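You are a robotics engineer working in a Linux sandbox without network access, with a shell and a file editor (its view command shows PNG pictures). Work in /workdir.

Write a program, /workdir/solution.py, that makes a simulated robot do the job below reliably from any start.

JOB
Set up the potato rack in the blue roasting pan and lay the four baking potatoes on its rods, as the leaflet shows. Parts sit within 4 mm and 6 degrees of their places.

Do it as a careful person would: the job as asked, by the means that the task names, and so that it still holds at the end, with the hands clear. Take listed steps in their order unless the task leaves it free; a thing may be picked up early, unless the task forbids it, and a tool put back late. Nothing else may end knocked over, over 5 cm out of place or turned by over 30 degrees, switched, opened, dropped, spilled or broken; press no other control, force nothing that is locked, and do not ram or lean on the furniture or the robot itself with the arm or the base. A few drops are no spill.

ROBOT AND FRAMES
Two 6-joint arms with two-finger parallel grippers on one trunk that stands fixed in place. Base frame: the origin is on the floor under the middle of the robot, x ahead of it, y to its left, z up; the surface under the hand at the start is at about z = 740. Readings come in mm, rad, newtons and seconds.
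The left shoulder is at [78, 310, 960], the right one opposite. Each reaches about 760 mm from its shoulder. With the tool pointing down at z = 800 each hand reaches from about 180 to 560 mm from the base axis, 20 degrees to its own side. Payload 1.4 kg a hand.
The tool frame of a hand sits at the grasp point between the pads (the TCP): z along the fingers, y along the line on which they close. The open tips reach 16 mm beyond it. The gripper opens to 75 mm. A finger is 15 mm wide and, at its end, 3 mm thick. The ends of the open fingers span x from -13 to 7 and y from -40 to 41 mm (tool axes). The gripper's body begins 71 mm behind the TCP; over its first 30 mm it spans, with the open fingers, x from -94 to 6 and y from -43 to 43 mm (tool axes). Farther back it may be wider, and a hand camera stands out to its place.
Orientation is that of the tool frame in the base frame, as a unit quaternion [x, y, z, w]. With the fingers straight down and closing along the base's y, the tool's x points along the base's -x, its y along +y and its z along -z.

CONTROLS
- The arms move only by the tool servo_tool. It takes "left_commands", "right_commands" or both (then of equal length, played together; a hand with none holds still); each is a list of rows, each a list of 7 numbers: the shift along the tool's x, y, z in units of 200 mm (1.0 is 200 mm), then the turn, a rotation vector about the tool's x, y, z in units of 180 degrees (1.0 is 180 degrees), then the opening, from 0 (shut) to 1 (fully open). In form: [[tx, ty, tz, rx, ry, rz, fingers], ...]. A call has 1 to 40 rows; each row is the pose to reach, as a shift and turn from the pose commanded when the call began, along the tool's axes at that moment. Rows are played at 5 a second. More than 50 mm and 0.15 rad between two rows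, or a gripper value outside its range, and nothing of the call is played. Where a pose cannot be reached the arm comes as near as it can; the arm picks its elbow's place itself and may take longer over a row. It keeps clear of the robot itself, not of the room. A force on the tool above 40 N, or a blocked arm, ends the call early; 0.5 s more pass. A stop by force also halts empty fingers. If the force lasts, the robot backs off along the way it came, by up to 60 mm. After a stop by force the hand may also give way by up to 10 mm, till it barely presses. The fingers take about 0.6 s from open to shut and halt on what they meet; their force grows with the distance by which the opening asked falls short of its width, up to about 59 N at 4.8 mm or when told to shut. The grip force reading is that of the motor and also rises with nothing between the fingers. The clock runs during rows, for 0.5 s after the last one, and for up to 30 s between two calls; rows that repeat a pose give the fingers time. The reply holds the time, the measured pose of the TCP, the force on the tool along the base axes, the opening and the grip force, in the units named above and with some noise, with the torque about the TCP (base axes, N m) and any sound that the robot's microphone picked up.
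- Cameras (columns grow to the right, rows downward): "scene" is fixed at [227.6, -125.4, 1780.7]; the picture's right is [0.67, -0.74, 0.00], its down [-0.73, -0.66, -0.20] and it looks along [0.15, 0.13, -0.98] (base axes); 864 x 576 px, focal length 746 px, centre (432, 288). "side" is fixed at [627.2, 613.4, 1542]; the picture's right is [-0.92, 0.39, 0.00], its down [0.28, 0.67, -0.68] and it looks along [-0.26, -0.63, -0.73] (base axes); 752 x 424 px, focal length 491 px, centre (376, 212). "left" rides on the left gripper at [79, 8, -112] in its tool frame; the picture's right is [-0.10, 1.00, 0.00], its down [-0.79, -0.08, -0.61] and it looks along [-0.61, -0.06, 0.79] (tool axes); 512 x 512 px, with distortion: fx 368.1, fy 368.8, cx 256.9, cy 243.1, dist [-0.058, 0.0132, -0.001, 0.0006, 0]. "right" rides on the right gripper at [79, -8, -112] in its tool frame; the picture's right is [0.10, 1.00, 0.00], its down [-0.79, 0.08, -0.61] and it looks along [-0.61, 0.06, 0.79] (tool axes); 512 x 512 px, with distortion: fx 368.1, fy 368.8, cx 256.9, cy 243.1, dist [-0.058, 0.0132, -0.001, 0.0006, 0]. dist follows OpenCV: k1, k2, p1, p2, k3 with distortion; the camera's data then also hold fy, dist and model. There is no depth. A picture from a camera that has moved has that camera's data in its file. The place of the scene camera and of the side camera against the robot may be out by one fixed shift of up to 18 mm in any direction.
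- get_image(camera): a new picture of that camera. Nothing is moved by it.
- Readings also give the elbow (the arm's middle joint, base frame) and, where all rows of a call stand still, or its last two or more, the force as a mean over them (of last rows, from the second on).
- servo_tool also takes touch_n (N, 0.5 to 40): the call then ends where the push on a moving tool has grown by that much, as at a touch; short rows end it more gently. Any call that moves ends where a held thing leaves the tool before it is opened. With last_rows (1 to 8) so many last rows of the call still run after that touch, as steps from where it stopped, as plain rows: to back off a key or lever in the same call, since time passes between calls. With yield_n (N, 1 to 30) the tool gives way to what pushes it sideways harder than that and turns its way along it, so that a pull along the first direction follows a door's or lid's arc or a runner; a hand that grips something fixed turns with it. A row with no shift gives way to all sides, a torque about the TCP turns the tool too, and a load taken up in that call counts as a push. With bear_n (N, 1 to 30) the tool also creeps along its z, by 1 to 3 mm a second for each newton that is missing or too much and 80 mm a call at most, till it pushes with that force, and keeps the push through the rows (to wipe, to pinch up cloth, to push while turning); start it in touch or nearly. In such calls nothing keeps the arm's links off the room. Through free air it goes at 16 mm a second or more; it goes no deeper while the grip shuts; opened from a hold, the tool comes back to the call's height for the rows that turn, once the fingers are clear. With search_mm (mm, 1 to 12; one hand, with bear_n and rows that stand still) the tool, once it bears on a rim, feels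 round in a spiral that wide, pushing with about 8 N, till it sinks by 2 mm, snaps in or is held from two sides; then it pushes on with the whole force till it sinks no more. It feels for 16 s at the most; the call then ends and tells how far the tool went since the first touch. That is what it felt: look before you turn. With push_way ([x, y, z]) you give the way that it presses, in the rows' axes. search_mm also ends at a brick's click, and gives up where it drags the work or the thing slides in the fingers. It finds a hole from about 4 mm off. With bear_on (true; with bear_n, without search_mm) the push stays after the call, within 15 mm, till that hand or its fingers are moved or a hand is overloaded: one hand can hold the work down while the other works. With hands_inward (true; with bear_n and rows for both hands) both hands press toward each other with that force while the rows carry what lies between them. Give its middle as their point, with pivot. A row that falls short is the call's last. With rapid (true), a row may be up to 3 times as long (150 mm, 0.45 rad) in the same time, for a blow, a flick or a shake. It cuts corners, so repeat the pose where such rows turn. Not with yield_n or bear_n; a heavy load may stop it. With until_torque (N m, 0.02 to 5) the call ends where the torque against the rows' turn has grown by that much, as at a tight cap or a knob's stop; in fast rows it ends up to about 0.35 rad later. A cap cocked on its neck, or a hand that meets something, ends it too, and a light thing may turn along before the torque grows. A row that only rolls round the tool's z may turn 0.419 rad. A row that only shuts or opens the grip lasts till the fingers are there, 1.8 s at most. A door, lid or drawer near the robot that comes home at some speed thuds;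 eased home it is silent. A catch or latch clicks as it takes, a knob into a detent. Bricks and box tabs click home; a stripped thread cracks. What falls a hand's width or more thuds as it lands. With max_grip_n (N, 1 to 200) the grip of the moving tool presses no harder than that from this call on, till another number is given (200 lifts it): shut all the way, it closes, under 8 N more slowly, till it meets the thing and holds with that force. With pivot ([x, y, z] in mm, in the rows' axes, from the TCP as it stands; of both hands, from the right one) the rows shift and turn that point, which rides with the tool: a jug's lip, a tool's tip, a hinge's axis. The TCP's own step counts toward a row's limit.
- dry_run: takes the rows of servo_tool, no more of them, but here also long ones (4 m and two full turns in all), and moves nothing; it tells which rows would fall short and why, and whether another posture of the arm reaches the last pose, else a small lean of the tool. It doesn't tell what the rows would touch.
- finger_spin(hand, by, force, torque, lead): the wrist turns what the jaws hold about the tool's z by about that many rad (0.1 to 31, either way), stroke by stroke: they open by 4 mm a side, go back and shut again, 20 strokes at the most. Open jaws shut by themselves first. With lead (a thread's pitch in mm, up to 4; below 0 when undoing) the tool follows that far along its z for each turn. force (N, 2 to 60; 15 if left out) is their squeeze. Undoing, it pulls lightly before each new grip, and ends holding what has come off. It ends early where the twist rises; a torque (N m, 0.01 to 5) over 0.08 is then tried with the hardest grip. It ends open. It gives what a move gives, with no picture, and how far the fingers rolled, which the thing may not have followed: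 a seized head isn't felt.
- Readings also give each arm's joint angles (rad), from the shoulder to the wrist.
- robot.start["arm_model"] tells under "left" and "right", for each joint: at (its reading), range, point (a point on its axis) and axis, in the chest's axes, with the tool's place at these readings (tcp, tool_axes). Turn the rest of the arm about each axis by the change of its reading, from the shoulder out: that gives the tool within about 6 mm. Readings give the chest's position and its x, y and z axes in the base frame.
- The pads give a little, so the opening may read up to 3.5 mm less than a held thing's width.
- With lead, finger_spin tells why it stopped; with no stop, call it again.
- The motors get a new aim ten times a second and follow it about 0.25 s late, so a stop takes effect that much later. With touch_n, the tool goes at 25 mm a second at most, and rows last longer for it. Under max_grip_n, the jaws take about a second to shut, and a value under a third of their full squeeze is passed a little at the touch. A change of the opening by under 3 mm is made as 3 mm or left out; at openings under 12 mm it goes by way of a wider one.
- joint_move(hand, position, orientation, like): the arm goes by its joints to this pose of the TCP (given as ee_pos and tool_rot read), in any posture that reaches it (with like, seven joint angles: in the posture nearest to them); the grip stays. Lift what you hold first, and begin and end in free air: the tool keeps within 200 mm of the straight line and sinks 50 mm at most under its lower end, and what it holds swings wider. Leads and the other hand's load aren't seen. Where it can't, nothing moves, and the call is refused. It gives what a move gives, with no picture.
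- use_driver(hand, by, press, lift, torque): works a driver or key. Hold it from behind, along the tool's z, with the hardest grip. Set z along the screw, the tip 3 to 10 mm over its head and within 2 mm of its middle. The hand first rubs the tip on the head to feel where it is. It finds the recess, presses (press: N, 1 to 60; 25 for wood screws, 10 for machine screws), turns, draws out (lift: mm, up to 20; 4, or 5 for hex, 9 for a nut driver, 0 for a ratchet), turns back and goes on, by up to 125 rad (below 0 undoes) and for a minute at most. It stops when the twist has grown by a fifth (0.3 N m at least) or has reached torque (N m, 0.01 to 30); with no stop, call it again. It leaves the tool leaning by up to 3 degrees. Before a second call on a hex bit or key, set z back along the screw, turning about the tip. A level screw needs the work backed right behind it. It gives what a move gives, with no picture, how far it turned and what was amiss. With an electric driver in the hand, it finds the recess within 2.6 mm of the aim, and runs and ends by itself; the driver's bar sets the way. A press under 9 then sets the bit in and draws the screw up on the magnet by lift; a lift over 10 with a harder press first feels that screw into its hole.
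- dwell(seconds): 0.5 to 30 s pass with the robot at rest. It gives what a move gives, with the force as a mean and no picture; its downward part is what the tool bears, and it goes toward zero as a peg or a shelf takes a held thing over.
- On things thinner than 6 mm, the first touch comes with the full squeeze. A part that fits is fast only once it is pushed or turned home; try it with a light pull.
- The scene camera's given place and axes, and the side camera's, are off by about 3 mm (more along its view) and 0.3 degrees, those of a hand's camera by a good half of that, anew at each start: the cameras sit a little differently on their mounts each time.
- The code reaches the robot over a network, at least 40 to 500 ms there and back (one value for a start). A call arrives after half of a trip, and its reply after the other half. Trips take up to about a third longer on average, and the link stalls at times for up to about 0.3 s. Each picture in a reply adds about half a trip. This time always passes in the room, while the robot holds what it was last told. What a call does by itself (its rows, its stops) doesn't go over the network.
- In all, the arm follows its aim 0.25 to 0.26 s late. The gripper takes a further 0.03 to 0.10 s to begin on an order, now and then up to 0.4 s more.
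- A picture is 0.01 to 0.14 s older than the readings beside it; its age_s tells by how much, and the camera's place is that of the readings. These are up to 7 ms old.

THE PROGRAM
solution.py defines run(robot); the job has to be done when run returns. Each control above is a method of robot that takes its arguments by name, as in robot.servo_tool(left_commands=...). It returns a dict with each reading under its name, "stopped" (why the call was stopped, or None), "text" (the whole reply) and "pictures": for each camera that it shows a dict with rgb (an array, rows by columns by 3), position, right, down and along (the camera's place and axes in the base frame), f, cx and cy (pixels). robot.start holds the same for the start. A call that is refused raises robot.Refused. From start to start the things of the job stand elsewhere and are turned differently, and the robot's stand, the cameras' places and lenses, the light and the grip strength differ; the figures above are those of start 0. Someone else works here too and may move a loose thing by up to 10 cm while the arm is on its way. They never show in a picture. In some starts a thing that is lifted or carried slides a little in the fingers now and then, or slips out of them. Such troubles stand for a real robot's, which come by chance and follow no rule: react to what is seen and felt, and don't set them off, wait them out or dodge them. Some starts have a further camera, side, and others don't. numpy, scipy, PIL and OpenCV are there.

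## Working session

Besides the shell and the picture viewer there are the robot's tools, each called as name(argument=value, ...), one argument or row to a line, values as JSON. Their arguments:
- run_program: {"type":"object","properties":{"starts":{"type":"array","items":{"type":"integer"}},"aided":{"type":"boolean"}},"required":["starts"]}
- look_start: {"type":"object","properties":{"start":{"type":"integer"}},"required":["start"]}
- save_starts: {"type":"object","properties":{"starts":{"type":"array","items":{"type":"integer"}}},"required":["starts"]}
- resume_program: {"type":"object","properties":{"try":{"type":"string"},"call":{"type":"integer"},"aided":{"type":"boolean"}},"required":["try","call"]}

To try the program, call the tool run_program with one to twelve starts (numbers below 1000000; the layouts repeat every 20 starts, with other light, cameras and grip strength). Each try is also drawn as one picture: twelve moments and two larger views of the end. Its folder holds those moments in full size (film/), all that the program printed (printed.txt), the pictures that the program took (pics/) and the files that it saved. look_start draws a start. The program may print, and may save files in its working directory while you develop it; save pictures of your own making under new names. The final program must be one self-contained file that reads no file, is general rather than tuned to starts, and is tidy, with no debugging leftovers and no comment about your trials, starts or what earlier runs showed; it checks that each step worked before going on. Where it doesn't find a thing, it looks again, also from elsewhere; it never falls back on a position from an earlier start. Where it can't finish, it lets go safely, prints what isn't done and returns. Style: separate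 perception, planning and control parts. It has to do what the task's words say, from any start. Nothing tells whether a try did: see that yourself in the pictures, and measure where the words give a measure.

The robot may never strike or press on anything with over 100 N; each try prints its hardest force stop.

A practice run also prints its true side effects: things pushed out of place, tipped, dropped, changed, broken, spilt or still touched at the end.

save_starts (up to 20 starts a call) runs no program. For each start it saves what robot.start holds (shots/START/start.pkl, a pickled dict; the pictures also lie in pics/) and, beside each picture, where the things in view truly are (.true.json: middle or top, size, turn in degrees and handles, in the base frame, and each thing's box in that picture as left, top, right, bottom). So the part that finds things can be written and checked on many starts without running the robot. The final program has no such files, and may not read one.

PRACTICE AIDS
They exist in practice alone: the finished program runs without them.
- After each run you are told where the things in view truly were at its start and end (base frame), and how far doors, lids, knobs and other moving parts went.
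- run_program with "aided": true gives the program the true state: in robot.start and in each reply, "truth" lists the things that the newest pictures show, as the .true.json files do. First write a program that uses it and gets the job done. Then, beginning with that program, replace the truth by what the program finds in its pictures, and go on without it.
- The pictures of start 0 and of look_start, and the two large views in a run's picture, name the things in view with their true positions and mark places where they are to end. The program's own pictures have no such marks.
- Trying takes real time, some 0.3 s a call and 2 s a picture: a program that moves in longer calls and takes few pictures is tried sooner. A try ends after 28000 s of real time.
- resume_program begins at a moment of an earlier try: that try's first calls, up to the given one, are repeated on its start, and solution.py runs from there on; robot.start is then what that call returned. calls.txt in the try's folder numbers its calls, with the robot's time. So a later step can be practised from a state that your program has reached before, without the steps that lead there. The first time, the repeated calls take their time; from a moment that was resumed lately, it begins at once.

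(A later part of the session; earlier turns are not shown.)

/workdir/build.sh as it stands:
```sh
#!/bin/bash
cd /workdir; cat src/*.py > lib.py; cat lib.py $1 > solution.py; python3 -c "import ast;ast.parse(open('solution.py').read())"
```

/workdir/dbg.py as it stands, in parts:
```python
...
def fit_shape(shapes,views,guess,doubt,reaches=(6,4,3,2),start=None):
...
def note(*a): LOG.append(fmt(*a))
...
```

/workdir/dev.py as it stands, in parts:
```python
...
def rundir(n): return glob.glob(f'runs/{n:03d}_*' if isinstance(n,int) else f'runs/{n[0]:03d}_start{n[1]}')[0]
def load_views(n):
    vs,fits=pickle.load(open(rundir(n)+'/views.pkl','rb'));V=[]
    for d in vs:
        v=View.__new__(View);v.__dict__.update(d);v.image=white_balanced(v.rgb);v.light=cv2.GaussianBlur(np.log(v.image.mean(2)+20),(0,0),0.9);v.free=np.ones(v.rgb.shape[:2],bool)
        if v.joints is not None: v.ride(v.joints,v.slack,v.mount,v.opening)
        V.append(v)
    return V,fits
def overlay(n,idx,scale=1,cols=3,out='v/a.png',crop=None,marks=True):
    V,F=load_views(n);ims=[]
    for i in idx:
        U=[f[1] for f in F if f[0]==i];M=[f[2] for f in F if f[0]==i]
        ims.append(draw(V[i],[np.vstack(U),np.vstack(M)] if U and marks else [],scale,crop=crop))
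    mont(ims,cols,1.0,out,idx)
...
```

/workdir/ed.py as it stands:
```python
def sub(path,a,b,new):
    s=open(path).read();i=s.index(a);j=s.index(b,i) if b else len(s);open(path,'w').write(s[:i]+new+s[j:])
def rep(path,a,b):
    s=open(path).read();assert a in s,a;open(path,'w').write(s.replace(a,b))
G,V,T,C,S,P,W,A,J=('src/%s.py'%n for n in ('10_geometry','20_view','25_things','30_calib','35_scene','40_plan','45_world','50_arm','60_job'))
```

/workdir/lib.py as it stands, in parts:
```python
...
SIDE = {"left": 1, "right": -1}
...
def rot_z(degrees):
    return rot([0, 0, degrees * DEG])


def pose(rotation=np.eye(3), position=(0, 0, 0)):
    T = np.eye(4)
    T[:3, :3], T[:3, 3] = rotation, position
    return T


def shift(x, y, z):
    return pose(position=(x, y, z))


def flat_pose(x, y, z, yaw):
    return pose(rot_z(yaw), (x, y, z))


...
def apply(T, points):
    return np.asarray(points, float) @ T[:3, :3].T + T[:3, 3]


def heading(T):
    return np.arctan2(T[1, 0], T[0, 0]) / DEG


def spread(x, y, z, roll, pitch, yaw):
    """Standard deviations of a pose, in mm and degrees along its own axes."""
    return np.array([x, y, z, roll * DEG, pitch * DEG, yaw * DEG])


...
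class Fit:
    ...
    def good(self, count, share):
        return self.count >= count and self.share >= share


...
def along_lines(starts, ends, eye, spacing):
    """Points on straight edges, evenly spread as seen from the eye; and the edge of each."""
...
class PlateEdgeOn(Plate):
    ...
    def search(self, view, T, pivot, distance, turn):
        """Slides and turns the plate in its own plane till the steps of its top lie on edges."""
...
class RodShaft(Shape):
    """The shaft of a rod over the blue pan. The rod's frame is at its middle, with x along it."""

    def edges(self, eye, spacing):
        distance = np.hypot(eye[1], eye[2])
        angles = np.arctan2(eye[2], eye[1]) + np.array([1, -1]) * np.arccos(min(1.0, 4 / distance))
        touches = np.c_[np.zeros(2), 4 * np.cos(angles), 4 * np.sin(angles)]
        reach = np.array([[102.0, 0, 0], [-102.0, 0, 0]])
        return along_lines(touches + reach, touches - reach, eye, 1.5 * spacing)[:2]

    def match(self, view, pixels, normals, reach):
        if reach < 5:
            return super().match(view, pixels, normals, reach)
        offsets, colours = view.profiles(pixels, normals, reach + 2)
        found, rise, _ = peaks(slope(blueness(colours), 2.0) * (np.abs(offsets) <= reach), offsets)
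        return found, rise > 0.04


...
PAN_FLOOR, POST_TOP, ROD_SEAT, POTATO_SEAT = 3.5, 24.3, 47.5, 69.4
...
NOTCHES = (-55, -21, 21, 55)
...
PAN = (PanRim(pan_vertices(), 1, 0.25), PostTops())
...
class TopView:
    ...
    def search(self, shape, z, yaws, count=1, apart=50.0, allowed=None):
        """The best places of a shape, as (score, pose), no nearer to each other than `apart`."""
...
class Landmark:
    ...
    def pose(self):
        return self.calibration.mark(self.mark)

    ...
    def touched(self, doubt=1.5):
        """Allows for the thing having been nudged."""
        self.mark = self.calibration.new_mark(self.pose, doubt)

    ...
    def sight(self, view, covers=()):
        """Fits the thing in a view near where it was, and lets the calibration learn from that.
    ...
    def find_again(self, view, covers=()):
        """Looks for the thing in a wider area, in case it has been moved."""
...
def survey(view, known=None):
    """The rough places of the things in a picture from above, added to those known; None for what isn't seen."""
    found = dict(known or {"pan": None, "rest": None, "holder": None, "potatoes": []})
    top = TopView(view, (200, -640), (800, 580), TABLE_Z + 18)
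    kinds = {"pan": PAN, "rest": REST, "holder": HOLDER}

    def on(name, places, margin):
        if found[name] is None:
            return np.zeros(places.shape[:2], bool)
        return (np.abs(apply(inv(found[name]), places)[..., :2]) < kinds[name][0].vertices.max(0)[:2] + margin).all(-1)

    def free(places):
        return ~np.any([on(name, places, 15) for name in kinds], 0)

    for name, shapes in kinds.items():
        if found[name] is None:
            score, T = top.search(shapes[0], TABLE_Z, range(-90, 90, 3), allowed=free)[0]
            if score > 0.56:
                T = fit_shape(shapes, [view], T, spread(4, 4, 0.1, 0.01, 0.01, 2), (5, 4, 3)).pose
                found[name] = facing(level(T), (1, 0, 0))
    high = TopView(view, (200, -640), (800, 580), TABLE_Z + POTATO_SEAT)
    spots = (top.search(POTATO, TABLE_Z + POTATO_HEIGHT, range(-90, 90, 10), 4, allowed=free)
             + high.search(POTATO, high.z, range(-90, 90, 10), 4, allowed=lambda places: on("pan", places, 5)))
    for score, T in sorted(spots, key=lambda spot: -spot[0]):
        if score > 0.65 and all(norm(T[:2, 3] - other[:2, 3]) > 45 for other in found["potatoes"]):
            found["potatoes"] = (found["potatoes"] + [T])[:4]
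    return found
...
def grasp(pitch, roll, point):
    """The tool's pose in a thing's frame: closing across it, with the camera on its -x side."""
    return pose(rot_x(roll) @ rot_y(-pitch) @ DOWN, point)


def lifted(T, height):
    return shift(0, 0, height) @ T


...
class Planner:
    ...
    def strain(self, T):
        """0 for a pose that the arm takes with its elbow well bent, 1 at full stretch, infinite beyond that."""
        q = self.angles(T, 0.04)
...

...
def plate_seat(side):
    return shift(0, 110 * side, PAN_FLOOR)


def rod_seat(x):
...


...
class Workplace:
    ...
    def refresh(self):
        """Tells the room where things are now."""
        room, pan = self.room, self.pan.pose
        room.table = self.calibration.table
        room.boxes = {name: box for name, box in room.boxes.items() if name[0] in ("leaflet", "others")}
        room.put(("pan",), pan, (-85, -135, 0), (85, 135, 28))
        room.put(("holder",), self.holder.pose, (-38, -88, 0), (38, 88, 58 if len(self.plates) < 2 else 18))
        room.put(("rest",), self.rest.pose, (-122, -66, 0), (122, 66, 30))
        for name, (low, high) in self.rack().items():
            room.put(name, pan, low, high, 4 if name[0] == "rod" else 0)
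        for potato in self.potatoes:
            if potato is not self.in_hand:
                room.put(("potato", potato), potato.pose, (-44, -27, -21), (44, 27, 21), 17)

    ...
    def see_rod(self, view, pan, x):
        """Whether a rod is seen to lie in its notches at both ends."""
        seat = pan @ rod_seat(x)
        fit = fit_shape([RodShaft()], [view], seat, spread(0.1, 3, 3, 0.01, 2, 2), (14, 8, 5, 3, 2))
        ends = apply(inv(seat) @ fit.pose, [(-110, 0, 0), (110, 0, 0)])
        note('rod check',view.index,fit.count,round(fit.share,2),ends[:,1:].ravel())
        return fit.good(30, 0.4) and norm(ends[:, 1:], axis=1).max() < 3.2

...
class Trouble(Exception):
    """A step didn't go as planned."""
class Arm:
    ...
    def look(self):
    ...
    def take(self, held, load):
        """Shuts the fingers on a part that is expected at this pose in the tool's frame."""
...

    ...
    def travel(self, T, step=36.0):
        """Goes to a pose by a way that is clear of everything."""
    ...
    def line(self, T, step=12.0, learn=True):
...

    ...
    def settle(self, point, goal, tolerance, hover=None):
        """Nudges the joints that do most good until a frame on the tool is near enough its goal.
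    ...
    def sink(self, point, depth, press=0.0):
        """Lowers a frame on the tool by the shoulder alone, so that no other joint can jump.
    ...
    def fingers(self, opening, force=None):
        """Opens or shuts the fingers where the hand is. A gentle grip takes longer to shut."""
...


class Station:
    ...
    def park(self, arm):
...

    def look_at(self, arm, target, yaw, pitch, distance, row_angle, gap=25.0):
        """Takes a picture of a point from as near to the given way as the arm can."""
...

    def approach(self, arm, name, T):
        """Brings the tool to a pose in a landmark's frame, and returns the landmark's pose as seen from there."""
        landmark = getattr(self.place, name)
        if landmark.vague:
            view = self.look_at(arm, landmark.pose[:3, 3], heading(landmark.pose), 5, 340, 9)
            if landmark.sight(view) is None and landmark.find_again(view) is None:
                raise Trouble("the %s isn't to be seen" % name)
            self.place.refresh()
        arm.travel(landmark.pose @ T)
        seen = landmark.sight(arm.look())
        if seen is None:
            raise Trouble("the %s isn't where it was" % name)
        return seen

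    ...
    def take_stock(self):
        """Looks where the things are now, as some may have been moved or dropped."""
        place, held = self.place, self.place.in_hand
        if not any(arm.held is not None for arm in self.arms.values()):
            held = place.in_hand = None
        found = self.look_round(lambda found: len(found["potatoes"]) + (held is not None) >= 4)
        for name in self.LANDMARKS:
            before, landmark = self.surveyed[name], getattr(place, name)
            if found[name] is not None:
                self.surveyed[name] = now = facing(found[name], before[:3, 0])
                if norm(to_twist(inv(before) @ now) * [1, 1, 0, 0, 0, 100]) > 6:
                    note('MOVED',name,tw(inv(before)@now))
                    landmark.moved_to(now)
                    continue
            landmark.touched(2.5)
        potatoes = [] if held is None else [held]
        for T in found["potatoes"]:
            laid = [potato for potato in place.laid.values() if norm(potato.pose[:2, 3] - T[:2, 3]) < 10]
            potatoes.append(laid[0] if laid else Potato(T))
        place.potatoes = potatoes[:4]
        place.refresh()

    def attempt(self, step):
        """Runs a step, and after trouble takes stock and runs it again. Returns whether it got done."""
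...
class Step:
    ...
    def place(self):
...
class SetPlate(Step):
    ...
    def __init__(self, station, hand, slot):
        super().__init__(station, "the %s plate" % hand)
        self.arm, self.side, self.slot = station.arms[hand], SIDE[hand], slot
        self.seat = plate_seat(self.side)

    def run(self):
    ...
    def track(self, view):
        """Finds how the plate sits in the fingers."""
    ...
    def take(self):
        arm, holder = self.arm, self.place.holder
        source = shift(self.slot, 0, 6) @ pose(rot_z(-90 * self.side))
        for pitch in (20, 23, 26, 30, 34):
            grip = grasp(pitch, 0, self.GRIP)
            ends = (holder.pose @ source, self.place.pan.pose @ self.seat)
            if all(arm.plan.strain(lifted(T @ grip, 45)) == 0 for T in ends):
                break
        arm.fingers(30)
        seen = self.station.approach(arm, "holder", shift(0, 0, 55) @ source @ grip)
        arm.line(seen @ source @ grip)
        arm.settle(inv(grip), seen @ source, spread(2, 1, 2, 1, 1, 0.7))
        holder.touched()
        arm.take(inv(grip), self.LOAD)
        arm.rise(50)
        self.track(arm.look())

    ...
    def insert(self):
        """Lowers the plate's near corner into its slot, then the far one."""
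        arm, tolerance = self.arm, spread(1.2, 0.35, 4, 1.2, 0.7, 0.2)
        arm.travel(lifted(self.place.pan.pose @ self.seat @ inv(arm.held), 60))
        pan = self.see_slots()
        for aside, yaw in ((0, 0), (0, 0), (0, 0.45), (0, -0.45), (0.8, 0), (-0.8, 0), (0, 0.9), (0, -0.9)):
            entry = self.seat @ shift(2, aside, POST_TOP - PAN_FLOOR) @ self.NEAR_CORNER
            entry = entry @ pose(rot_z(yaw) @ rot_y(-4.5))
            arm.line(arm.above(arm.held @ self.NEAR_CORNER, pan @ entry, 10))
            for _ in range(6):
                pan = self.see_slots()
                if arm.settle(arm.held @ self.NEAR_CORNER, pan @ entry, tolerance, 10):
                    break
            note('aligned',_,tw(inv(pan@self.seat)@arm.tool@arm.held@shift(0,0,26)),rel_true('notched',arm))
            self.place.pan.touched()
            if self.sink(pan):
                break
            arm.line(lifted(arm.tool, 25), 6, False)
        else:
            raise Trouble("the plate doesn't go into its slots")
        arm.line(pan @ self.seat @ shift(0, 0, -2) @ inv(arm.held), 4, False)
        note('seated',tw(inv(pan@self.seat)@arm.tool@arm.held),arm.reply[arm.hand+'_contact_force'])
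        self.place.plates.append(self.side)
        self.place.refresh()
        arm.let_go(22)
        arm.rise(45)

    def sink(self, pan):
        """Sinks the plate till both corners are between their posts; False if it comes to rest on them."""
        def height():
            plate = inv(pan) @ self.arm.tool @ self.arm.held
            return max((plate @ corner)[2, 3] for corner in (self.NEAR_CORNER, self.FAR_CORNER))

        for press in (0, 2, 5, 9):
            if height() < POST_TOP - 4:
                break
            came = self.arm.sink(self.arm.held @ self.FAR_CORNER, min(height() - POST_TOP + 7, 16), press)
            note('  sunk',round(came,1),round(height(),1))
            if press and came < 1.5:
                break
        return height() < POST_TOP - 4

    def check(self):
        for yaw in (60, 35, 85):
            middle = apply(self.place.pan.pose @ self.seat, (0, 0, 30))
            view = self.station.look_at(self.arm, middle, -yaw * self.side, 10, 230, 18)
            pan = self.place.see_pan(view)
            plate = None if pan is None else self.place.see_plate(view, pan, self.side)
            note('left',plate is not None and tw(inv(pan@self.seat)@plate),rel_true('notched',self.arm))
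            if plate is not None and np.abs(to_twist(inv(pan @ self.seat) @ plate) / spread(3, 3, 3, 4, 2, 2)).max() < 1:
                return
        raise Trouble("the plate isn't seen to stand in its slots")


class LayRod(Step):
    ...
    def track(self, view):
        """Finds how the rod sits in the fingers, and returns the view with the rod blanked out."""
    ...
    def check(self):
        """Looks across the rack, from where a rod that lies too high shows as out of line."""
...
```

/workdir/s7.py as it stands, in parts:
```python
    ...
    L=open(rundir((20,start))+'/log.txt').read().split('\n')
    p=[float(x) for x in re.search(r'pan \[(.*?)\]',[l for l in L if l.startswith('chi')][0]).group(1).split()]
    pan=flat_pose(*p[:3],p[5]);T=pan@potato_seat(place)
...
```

View /workdir/v/a.png

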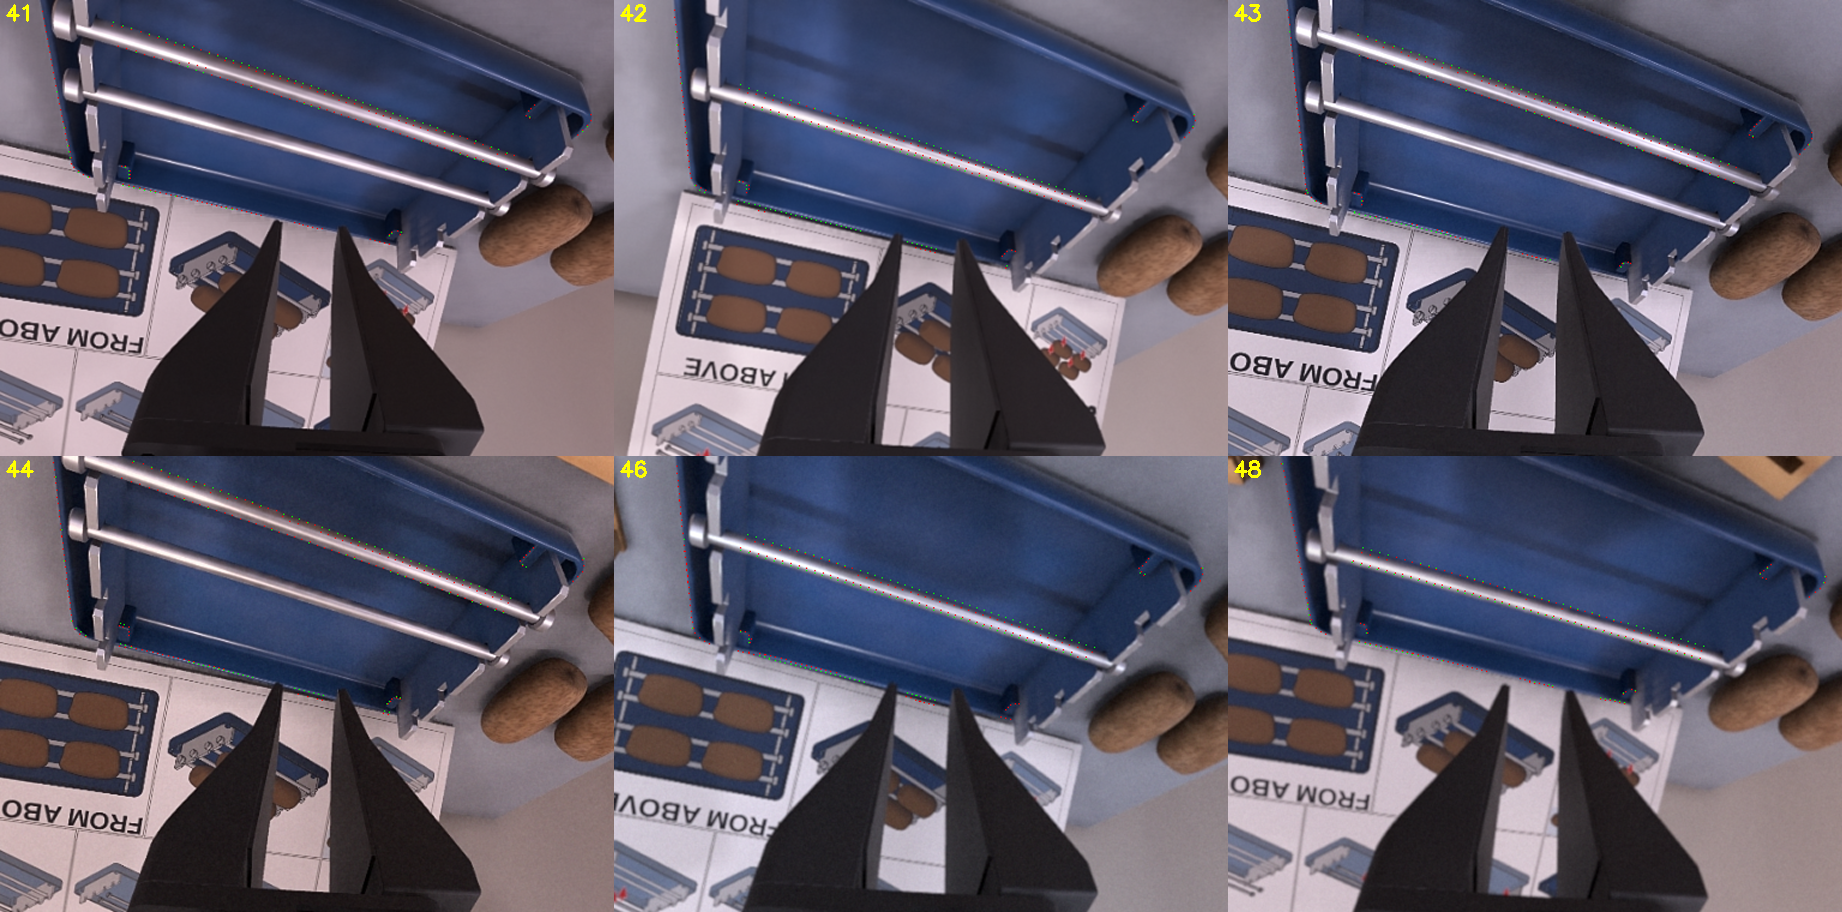

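```bash
cd /workdir && python3 -c "
from dev import *
overlay((23,53),[13,14,15,16,18,19],1,3,crop=(0,0,512,380))
M,F=pickle.load(open(rundir((23,53))+'/moves.pkl','rb'))
for n,kw,r in M:
    if 'left_commands' in kw and 50<n<100: print(n,r['time'],r['left_ee_pos'],r['left_contact_force'],r['left_gripper_width'],r['left_grip_force'],len(kw['left_commands']))
T=pickle.load(open(rundir((23,53))+'/truths.pkl','rb'))
for n,t in T:
    t=t['things'] if isinstance(t,dict) else t
    if 50<n<100: print(n,[(x['centre'],x['tilt']) for x in t if 'notched' in x['name']])
" | cut -c1-100 | awk 'NR<16 || /\(/'; grep -h "^plate in hand" runs/023*/log.txt | awk '{gsub(/[\[\]]/," "); if ($7*$7+$9*$9>9 || $11*$11>9) print}'; grep -h "^rod in hand" runs/023*/log.txt | awk '{gsub(/[\[\]]/," "); if ($7*$7+$9*$9>9 || $11*$11>9) print}'
```

```text
51 110.6 [337.4, -6.2, 835.3] [-0.6, -0.6, -3.1] 3.9 55.8 6
53 119.5 [493.5, 36.0, 867.9] [0.0, -0.5, 0.1] 3.9 56.3 22
55 122.3 [486.0, 32.5, 847.9] [3.1, -1.1, -2.5] 3.9 56.2 5
57 124.5 [486.1, 33.7, 847.0] [2.1, -2.0, -1.8] 3.9 55.9 2
59 126.8 [486.0, 33.1, 848.9] [1.4, -1.9, -1.7] 3.9 56.1 2
60 128.1 [486.4, 34.3, 848.1] [0.2, 0.3, -0.6] 3.9 55.9 2
61 129.5 [486.7, 34.8, 848.0] [0.5, -1.1, -1.3] 3.9 56.4 2
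62 130.8 [485.3, 36.2, 847.2] [-1.3, 1.5, -1.6] 3.9 55.8 2
63 132.3 [487.5, 34.3, 848.8] [0.7, 0.0, -1.0] 3.9 55.8 2
65 135.8 [485.3, 35.7, 835.3] [-1.0, -0.1, 0.3] 3.9 55.8 8
66 138.4 [485.7, 34.8, 827.3] [-3.5, 1.5, 0.2] 3.9 55.8 8
67 140.5 [486.7, 34.4, 825.3] [-4.0, 2.3, 2.5] 3.9 55.9 6
68 142.8 [485.9, 33.6, 821.5] [-2.8, 1.5, 2.1] 3.9 56.2 7
69 144.9 [486.9, 33.7, 818.1] [-5.2, 0.7, 1.3] 3.9 55.8 6
70 146.3 [488.4, 33.1, 819.5] [1.1, -0.7, 0.4] 22.1 0.2 2
51 [([335.0, -26.0, 789.0], 5), ([527.0, -180.0, 770.0], 0)]
52 [([335.0, -26.0, 789.0], 5), ([527.0, -180.0, 770.0], 0)]
53 [([528.0, 41.0, 823.0], 4), ([527.0, -180.0, 770.0], 0)]
54 [([528.0, 41.0, 823.0], 4), ([527.0, -180.0, 770.0], 0)]
55 [([528.0, 41.0, 806.0], 5), ([527.0, -180.0, 770.0], 0)]
56 [([528.0, 41.0, 806.0], 5), ([527.0, -180.0, 770.0], 0)]
57 [([528.0, 41.0, 805.0], 5), ([527.0, -180.0, 770.0], 0)]
58 [([528.0, 41.0, 805.0], 5), ([527.0, -180.0, 770.0], 0)]
59 [([527.0, 41.0, 807.0], 5), ([527.0, -180.0, 770.0], 0)]
60 [([528.0, 41.0, 807.0], 5), ([527.0, -180.0, 770.0], 0)]
61 [([528.0, 41.0, 807.0], 5), ([527.0, -180.0, 770.0], 0)]
62 [([526.0, 43.0, 806.0], 4), ([527.0, -180.0, 770.0], 0)]
63 [([529.0, 41.0, 807.0], 5), ([527.0, -180.0, 770.0], 0)]
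64 [([529.0, 41.0, 807.0], 5), ([527.0, -180.0, 770.0], 0)]
65 [([526.0, 43.0, 794.0], 4), ([527.0, -180.0, 770.0], 0)]
66 [([527.0, 42.0, 787.0], 4), ([527.0, -180.0, 770.0], 0)]
67 [([528.0, 42.0, 786.0], 5), ([527.0, -180.0, 770.0], 0)]
68 [([528.0, 42.0, 783.0], 7), ([527.0, -180.0, 770.0], 0)]
69 [([528.0, 41.0, 781.0], 8), ([527.0, -180.0, 770.0], 0)]
70 [([528.0, 41.0, 781.0], 8), ([527.0, -180.0, 770.0], 0)]
71 [([528.0, 41.0, 781.0], 8), ([527.0, -180.0, 770.0], 0)]
72 [([528.0, 41.0, 781.0], 8), ([527.0, -180.0, 770.0], 0)]
73 [([528.0, 41.0, 781.0], 8), ([527.0, -180.0, 770.0], 0)]
74 [([528.0, 41.0, 781.0], 8), ([527.0, -180.0, 770.0], 0)]
75 [([528.0, 41.0, 781.0], 8), ([527.0, -180.0, 770.0], 0)]
76 [([528.0, 41.0, 781.0], 8), ([527.0, -180.0, 770.0], 0)]
77 [([528.0, 41.0, 781.0], 8), ([527.0, -180.0, 770.0], 0)]
78 [([528.0, 41.0, 781.0], 8), ([527.0, -180.0, 770.0], 0)]
79 [([528.0, 41.0, 781.0], 8), ([527.0, -180.0, 770.0], 0)]
80 [([528.0, 41.0, 781.0], 8), ([527.0, -180.0, 770.0], 0)]
81 [([528.0, 41.0, 781.0], 8), ([527.0, -180.0, 770.0], 0)]
82 [([528.0, 41.0, 781.0], 8), ([527.0, -180.0, 770.0], 0)]
83 [([528.0, 41.0, 781.0], 8), ([527.0, -180.0, 770.0], 0)]
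84 [([528.0, 41.0, 781.0], 8), ([527.0, -180.0, 770.0], 0)]
85 [([528.0, 41.0, 781.0], 8), ([527.0, -180.0, 770.0], 0)]
86 [([528.0, 41.0, 781.0], 8), ([527.0, -180.0, 770.0], 0)]
87 [([528.0, 41.0, 781.0], 8), ([527.0, -180.0, 770.0], 0)]
88 [([528.0, 41.0, 781.0], 8), ([527.0, -180.0, 770.0], 0)]
89 [([528.0, 41.0, 781.0], 8), ([527.0, -180.0, 770.0], 0)]
90 [([528.0, 41.0, 781.0], 8), ([527.0, -180.0, 770.0], 0)]
91 [([528.0, 41.0, 781.0], 8), ([527.0, -180.0, 770.0], 0)]
92 [([528.0, 41.0, 781.0], 8), ([527.0, -180.0, 770.0], 0)]
93 [([528.0, 41.0, 781.0], 8), ([527.0, -180.0, 770.0], 0)]
94 [([528.0, 41.0, 781.0], 8), ([527.0, -180.0, 770.0], 0)]
95 [([528.0, 41.0, 781.0], 8), ([527.0, -180.0, 770.0], 0)]
96 [([528.0, 41.0, 781.0], 8), ([527.0, -180.0, 770.0], 0)]
97 [([528.0, 41.0, 781.0], 8), ([527.0, -180.0, 770.0], 0)]
98 [([528.0, 41.0, 781.0], 8), ([527.0, -180.0, 770.0], 0)]
99 [([528.0, 41.0, 781.0], 8), ([527.0, -180.0, 770.0], 0)]
plate in hand 15 211 0.92   3.74 -0.34 -0.67 -0.03 -0.76  0.04 
plate in hand 9 204 0.89   3.82  0.2   2.14 -0.1  -0.56 -0.05 
plate in hand 14 188 0.79  -1.87 -0.75  3.22 -0.11 -0.08 -0.15 
plate in hand 10 206 0.89   1.05 -0.02 -0.89  0.03  4.32  0.03 
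plate in hand 17 200 0.86   4.09 -0.07  0.87  0.05 -0.87  0.17 
plate in hand 14 180 0.79   -7.39  -0.66 -23.56  -0.02   5.14   0.03 
plate in hand 15 158 0.72   3.52 -0.52 -2.74 -0.04  2.68 -0.26 
rod in hand 23 80 0.91   0.19 -0.11 -0.52 -0.    4.5   0.   
rod in hand 30 76 0.89  -3.9  -0.63  1.03  0.    1.6  -0.   
rod in hand 31 80 0.89   0.14  0.14 -0.25  0.    4.8  -0.   
```

View /workdir/v/a.png

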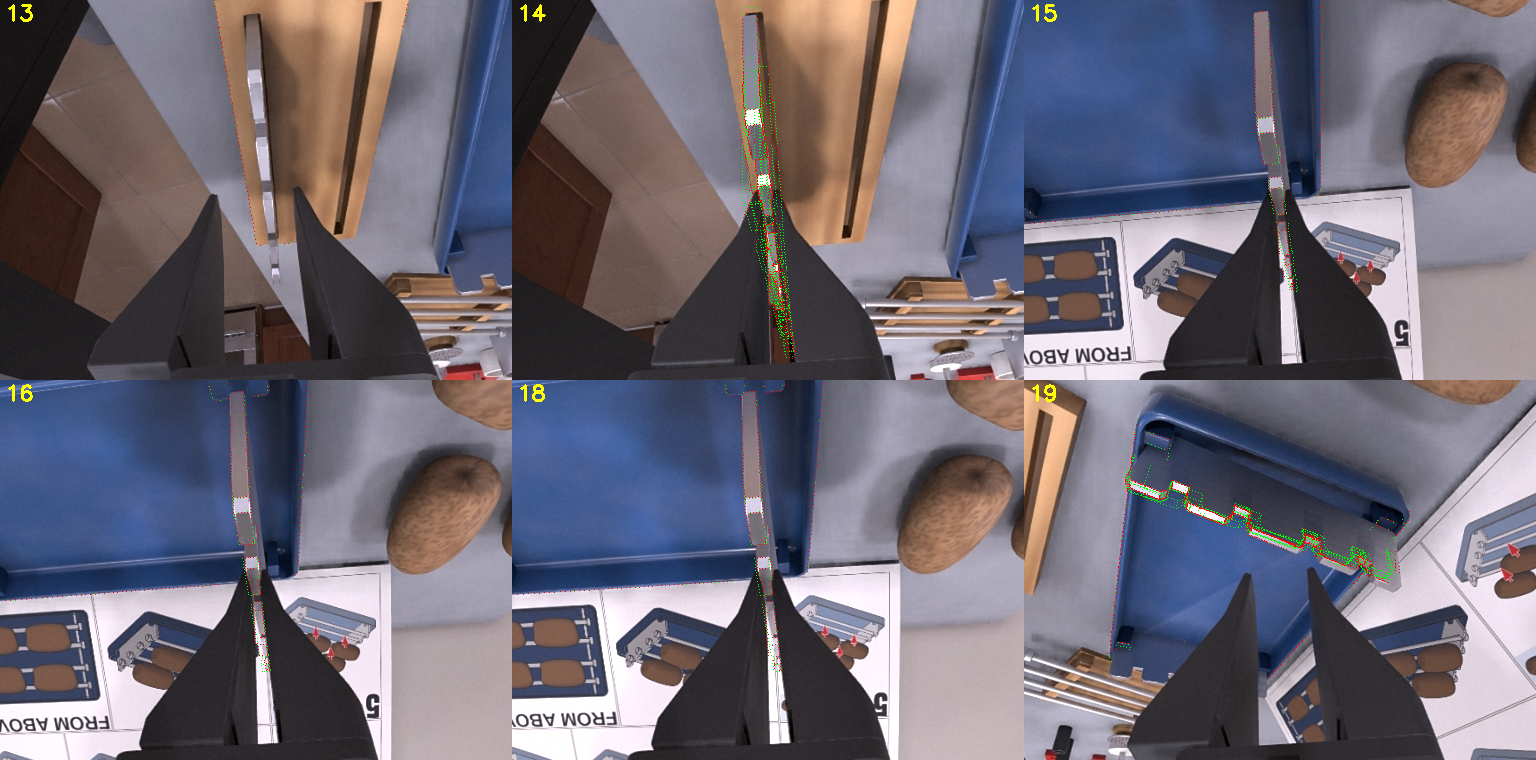

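```bash
cd /workdir && python3 - <<'EOF'
from ed import *
ST='src/55_station.py'
rep(T,'''    """The shaft of a rod over the blue pan. The rod's frame is at its middle, with x along it."""
''','''    """The shaft of a rod over the blue pan, but for its underside, which mirrors the pan.

    The rod's frame is at its middle, with x along it and z up.
    """
''')
rep(T,'''        return along_lines(touches + reach, touches - reach, eye, 1.5 * spacing)[:2]
''','''        shown = touches[:, 2] >= min(-1.3, touches[:, 2].max())
        return along_lines((touches + reach)[shown], (touches - reach)[shown], eye, 1.5 * spacing)[:2]
''')
rep(S,"if score > 0.56:",'if score > (0.4 if name == "pan" else 0.56):')
sub(ST,'    def approach','        arm.travel(landmark.pose @ T)','''    def locate(self, arm, name):
        """Takes a closer look at a landmark that is known only from afar, and returns it."""
        landmark = getattr(self.place, name)
        if landmark.vague:
            self.park(arm.other)
            view = self.look_at(arm, landmark.pose[:3, 3], heading(landmark.pose), 5, 340, 9)
            if landmark.sight(view) is None and landmark.find_again(view) is None:
                raise Trouble("the %s isn't to be seen" % name)
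            self.place.refresh()
        return landmark

    def approach(self, arm, name, T):
        """Brings the tool to a pose in a landmark's frame, and returns the landmark's pose as seen from there."""
        landmark = self.locate(arm, name)
''')
rep(ST,'''        place.potatoes = potatoes[:4]
        place.refresh()
''','''        place.potatoes = potatoes[:4]
        place.refresh()
        self.locate(min(self.arms.values(), key=lambda arm: arm.held is not None), "pan")
''')
rep(J,'''        self.arm, self.side, self.slot = station.arms[hand], SIDE[hand], slot
        self.seat = plate_seat(self.side)
''','''        self.arm, self.side = station.arms[hand], SIDE[hand]
        self.seat = plate_seat(self.side)
        self.source = "holder", shift(slot, 0, 6) @ pose(rot_z(-90 * self.side))
''')
sub(J,'''        arm, holder = self.arm, self.place.holder''','''        arm.take(inv(grip), self.LOAD)''','''        arm, (name, source) = self.arm, self.source
        landmark = getattr(self.place, name)
        for pitch in (20, 23, 26, 30, 34):
            grip = grasp(pitch, 0, self.GRIP)
            ends = (landmark.pose @ source, self.place.pan.pose @ self.seat)
            if all(arm.plan.strain(lifted(T @ grip, 45)) == 0 for T in ends):
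                break
        arm.fingers(30)
        seen = self.station.approach(arm, name, shift(0, 0, 55) @ source @ grip)
        arm.line(seen @ source @ grip)
        arm.settle(inv(grip), seen @ source, spread(2, 1, 2, 1, 1, 0.7))
        landmark.touched()
''')
rep(J,'''        self.place.plates.append(self.side)
''','''        self.place.plates.append(self.side)
        self.source = "pan", self.seat
''')
rep(J,'''        raise Trouble("the plate isn't seen to stand in its slots")''','''        self.place.plates.remove(self.side)
        raise Trouble("the plate isn't seen to stand in its slots")''')
sub(J,'''        for press in (0, 2, 5, 9):''','''    def check(self):
        for yaw in (60''','''        for press in (0, 2, 5, 9):
            came = self.arm.sink(self.arm.held @ self.FAR_CORNER, min(height() - POST_TOP + 7, 16), press)
            if height() < POST_TOP - 4:
                self.track(self.arm.look())
            note('  sunk',round(came,1),round(height(),1))
            if height() < POST_TOP - 3.5:
                return True
            if press and came < 1.5:
                break
        return False

''')
rep(W,"(38, 88, 58 if len(self.plates) < 2 else 18))","(38, 88, 58 if len(self.plates) < 2 else 18))")
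rep(W,"return fit.good(30, 0.4) and norm(ends[:, 1:], axis=1).max() < 3.2","return fit.good(15, 0.4) and norm(ends[:, 1:], axis=1).max() < 3.2")
open('build.sh','w').write('''#!/bin/bash
cd /workdir; cat src/*.py > lib.py; cat lib.py dbg.py ${1:-e1.py} > solution.py; echo "def note(*a): pass" >> lib.py; python3 -c "import ast;ast.parse(open('solution.py').read())"
''')
EOF
./build.sh; cat > r5.py <<'EOF'
from dev import *
import re
# re-run the rod check on saved views: the pan is refitted from its logged pose
for d in sorted(glob.glob('runs/023_*')):
    s=int(d.split('start')[1]);V,F=load_views((23,s));L=open(d+'/log.txt').read();out=[]
    m=re.search(r'pan \[(.*?)\]',L[L.index('chi'):]);p=np.array(m.group(1).split(),float);P=flat_pose(*p[:3],p[5])
    for t,i in re.findall(r"left True \('TRUE', \[(.*?),.*\n(?:   fit.*\n)*rod check (\d+)",L):
        v=V[int(i)];x=min(NOTCHES,key=lambda n:abs(n-float(t)));pan=fit_shape(PAN,[v],P,spread(2,2,1,.3,.3,.5),(10,6,4,3,2)).pose
        seat=pan@rod_seat(x);fit=fit_shape([RodShaft()],[v],seat,spread(0.1,3,3,0.01,2,2),(14,8,5,3,2))
        e=apply(inv(seat)@fit.pose,[(-110,0,0),(110,0,0)]);out.append('%d %.2f %.1f,%.1f'%(fit.count,fit.share,*norm(e[:,1:],axis=1)))
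    print(s,' | '.join(out))
EOF
python3 r5.py
```

```text
41 47 1.00 2.3,2.0 | 40 0.93 0.1,2.9 | 42 0.81 1.1,0.4 | 41 0.93 0.4,0.5
42 45 0.96 3.1,0.5 | 32 0.73 0.1,0.6
43 40 0.85 3.7,0.6 | 51 1.00 1.6,1.2 | 41 1.00 0.3,1.0
44 41 0.87 1.3,3.0 | 50 0.98 0.2,1.2 | 44 1.00 0.5,1.1
45 38 0.81 2.8,1.7 | 50 0.98 1.4,1.2 | 44 0.96 1.2,1.1
46 47 1.00 2.8,2.5
47 40 0.85 2.4,0.2 | 41 0.91 0.7,1.3
48 47 1.00 1.8,1.9 | 43 1.00 2.3,2.2
49 46 0.98 2.2,1.8 | 37 0.86 0.4,2.0 | 43 0.83 0.5,0.3 | 41 0.91 0.3,0.7
50 43 0.91 1.2,1.8 | 43 0.84 0.5,0.2 | 41 0.93 0.0,1.3
52 43 0.91 2.5,2.5 | 36 0.82 0.4,3.2 | 42 0.82 0.8,1.1 | 39 0.87 0.5,1.2
53 
```

```bash
cd /workdir && cat build.sh && wc -l src/* && cat src/55_station.py
```

```text
#!/bin/bash
cd /workdir; cat src/*.py > lib.py; cat lib.py dbg.py ${1:-e1.py} > solution.py; echo "def note(*a): pass" >> lib.py; python3 -c "import ast;ast.parse(open('solution.py').read())"
   151 src/10_geometry.py
   278 src/20_view.py
   441 src/25_things.py
    99 src/30_calib.py
    95 src/35_scene.py
   211 src/40_plan.py
    92 src/45_world.py
   220 src/50_arm.py
   164 src/55_station.py
   489 src/60_job.py
  2240 total
class Station:
    """The two arms and what they know of the table; finds the things, at the start and after trouble."""

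    LANDMARKS = ("pan", "holder", "rest")

    def __init__(self, robot):
        self.robot, self.room = robot, Room()
        self.calibration = Calibration({hand: Chain(robot.start, hand) for hand in HANDS})
        self.arms = {hand: Arm(robot, hand, self.calibration, self.room) for hand in HANDS}
        self.arms["left"].other, self.arms["right"].other = self.arms["right"], self.arms["left"]
        self.scene_shift = np.eye(4)
        self.place = self.surveyed = None

    def overview(self):
        view = View("scene", self.robot.get_image(camera="scene")["pictures"]["scene"])
        view.pose = self.scene_shift @ view.given
        return view

    def park(self, arm):
        T = pose(DOWN, (280, 440 * SIDE[arm.hand], 960))
        if norm(to_twist(inv(T) @ arm.tool) * [1, 1, 1, 100, 100, 100]) > 25:
            arm.travel(T)

    def look_at(self, arm, target, yaw, pitch, distance, row_angle, gap=25.0):
        """Takes a picture of a point from as near to the given way as the arm can."""
        arm.plan.other_arm = arm.other.plan.balls(arm.other.angles)
        changes = itertools.product((0, 12, -12, 25, -25, 45, -45), (0, 8, -8, 16, -16, 26), (0, -25, 30, 60))
        changes = sorted((abs(a) / 15 + abs(b) / 8 + abs(c) / 25, a, b, c) for a, b, c in changes)
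        T = arm.plan.cheapest(((cost, aim_camera(arm.mount, target, yaw + a, pitch + b, distance + c, row_angle))
                               for cost, a, b, c in changes), gap)
        if T is None:
            raise Trouble("the %s arm has no place to look from" % arm.hand)
        arm.travel(T)
        return arm.look()

    def look_round(self, enough):
        """Surveys the table from above and, till enough is found, through the hands' cameras."""
        found = survey(self.overview())
        for hand, y in (("left", 280), ("left", 40), ("right", -40), ("right", -300)):
            arm = self.arms[hand]
            if not enough(found) and arm.held is None:
                found = survey(self.look_at(arm, (500, y, TABLE_Z), 0, 0, 360, 10, 60), found)
                self.park(arm)
        return found

    def find_things(self):
        self.room.boxes, self.place = {}, None
        self.room.put(("unknown",), shift(0, 0, TABLE_Z), (300, -700, 0), (800, 500, 100))
        for arm in self.arms.values():
            arm.fingers(0)
            self.park(arm)
        found = self.look_round(lambda found: all(found[name] is not None for name in self.LANDMARKS))
        for name in self.LANDMARKS:
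            if found[name] is None:
                raise Trouble("the %s isn't to be seen" % name)
        place = Workplace(self.calibration, self.room, found)
        for arm in self.arms.values():
            self.calibrate(arm, place)
            self.park(arm)
        error = place.pan.pose @ inv(found["pan"])
        self.scene_shift = error @ self.scene_shift
        self.surveyed = {name: error @ found[name] for name in self.LANDMARKS}
        place.rest.moved_to(self.surveyed["rest"])
        place.potatoes = [Potato(error @ T) for T in found["potatoes"]]
        place.refresh()
        self.place = place

    def calibrate(self, arm, place):
        """Looks at the pan and the holder from several sides, coming nearer as the arm's errors become known."""
        ways = [(20, 0, 330, 0.1), (55, 5, 310, 0.25), (90, 15, 280, 0.4), (25, 25, 240, 0.1),
                (0, 5, 330, 0.1), (40, 15, 300, 0.1), (70, 5, 330, 0.2), (10, 20, 280, 0.1)]
        seen = 0
        for yaw, pitch, distance, share in ways:
            target = (1 - share) * place.pan.pose[:3, 3] + share * place.holder.pose[:3, 3] + [0, 0, 20]
            view = self.look_at(arm, target, -SIDE[arm.hand] * yaw, pitch, distance, 12, (70, 50, 40, 35)[seen])
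            if place.pan.sight(view) is not None or place.pan.find_again(view) is not None:
                place.holder.sight(view)
                place.refresh()
                seen += 1
            if seen == 4:
                return
        raise Trouble("the %s hand's camera doesn't find the pan" % arm.hand)

    def locate(self, arm, name):
        """Takes a closer look at a landmark that is known only from afar, and returns it."""
        landmark = getattr(self.place, name)
        if landmark.vague:
            self.park(arm.other)
            view = self.look_at(arm, landmark.pose[:3, 3], heading(landmark.pose), 5, 340, 9)
            if landmark.sight(view) is None and landmark.find_again(view) is None:
                raise Trouble("the %s isn't to be seen" % name)
            self.place.refresh()
        return landmark

    def approach(self, arm, name, T):
        """Brings the tool to a pose in a landmark's frame, and returns the landmark's pose as seen from there."""
        landmark = self.locate(arm, name)
        arm.travel(landmark.pose @ T)
        seen = landmark.sight(arm.look())
        if seen is None:
            raise Trouble("the %s isn't where it was" % name)
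        return seen

    def withdraw(self):
        """Brings both hands up and out of the way, with whatever they still hold."""
        for arm in self.arms.values():
            arm.pause()
            if arm.tool[2, 3] < TABLE_Z + 130:
                arm.rise(50)
        for arm in self.arms.values():
            self.park(arm)

    def take_stock(self):
        """Looks where the things are now, as some may have been moved or dropped."""
        place, held = self.place, self.place.in_hand
        if not any(arm.held is not None for arm in self.arms.values()):
            held = place.in_hand = None
        found = self.look_round(lambda found: len(found["potatoes"]) + (held is not None) >= 4)
        for name in self.LANDMARKS:
            before, landmark = self.surveyed[name], getattr(place, name)
            if found[name] is not None:
                self.surveyed[name] = now = facing(found[name], before[:3, 0])
                if norm(to_twist(inv(before) @ now) * [1, 1, 0, 0, 0, 100]) > 6:
                    note('MOVED',name,tw(inv(before)@now))
                    landmark.moved_to(now)
                    continue
            landmark.touched(2.5)
        potatoes = [] if held is None else [held]
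        for T in found["potatoes"]:
            laid = [potato for potato in place.laid.values() if norm(potato.pose[:2, 3] - T[:2, 3]) < 10]
            potatoes.append(laid[0] if laid else Potato(T))
        place.potatoes = potatoes[:4]
        place.refresh()
        self.locate(min(self.arms.values(), key=lambda arm: arm.held is not None), "pan")

    def attempt(self, step):
        """Runs a step, and after trouble takes stock and runs it again. Returns whether it got done."""
        for tries in range(step.PATIENCE):
            try:
                if tries:
                    self.withdraw()
                if tries and self.place is not None:
                    self.take_stock()
                step.run()
                return True
            except (Trouble, self.robot.Refused) as trouble:
                print("Trouble with %s: %s" % (step.name, trouble))
                note('TROUBLE',step.name,trouble,len(VIEWS))
        return False

    def stand_down(self):
        """Puts back what a hand still holds, and parks the arms."""
        for arm in self.arms.values():
            with contextlib.suppress(Trouble, self.robot.Refused):
                arm.pause()
                if arm.held is not None:
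                    with contextlib.suppress(Trouble):
                        arm.travel(lifted(arm.origin, 45))
                        arm.line(arm.origin, 3, False)
                    arm.let_go(min(arm.opening + 14, 75))
        with contextlib.suppress(Trouble, self.robot.Refused):
            self.withdraw()
```

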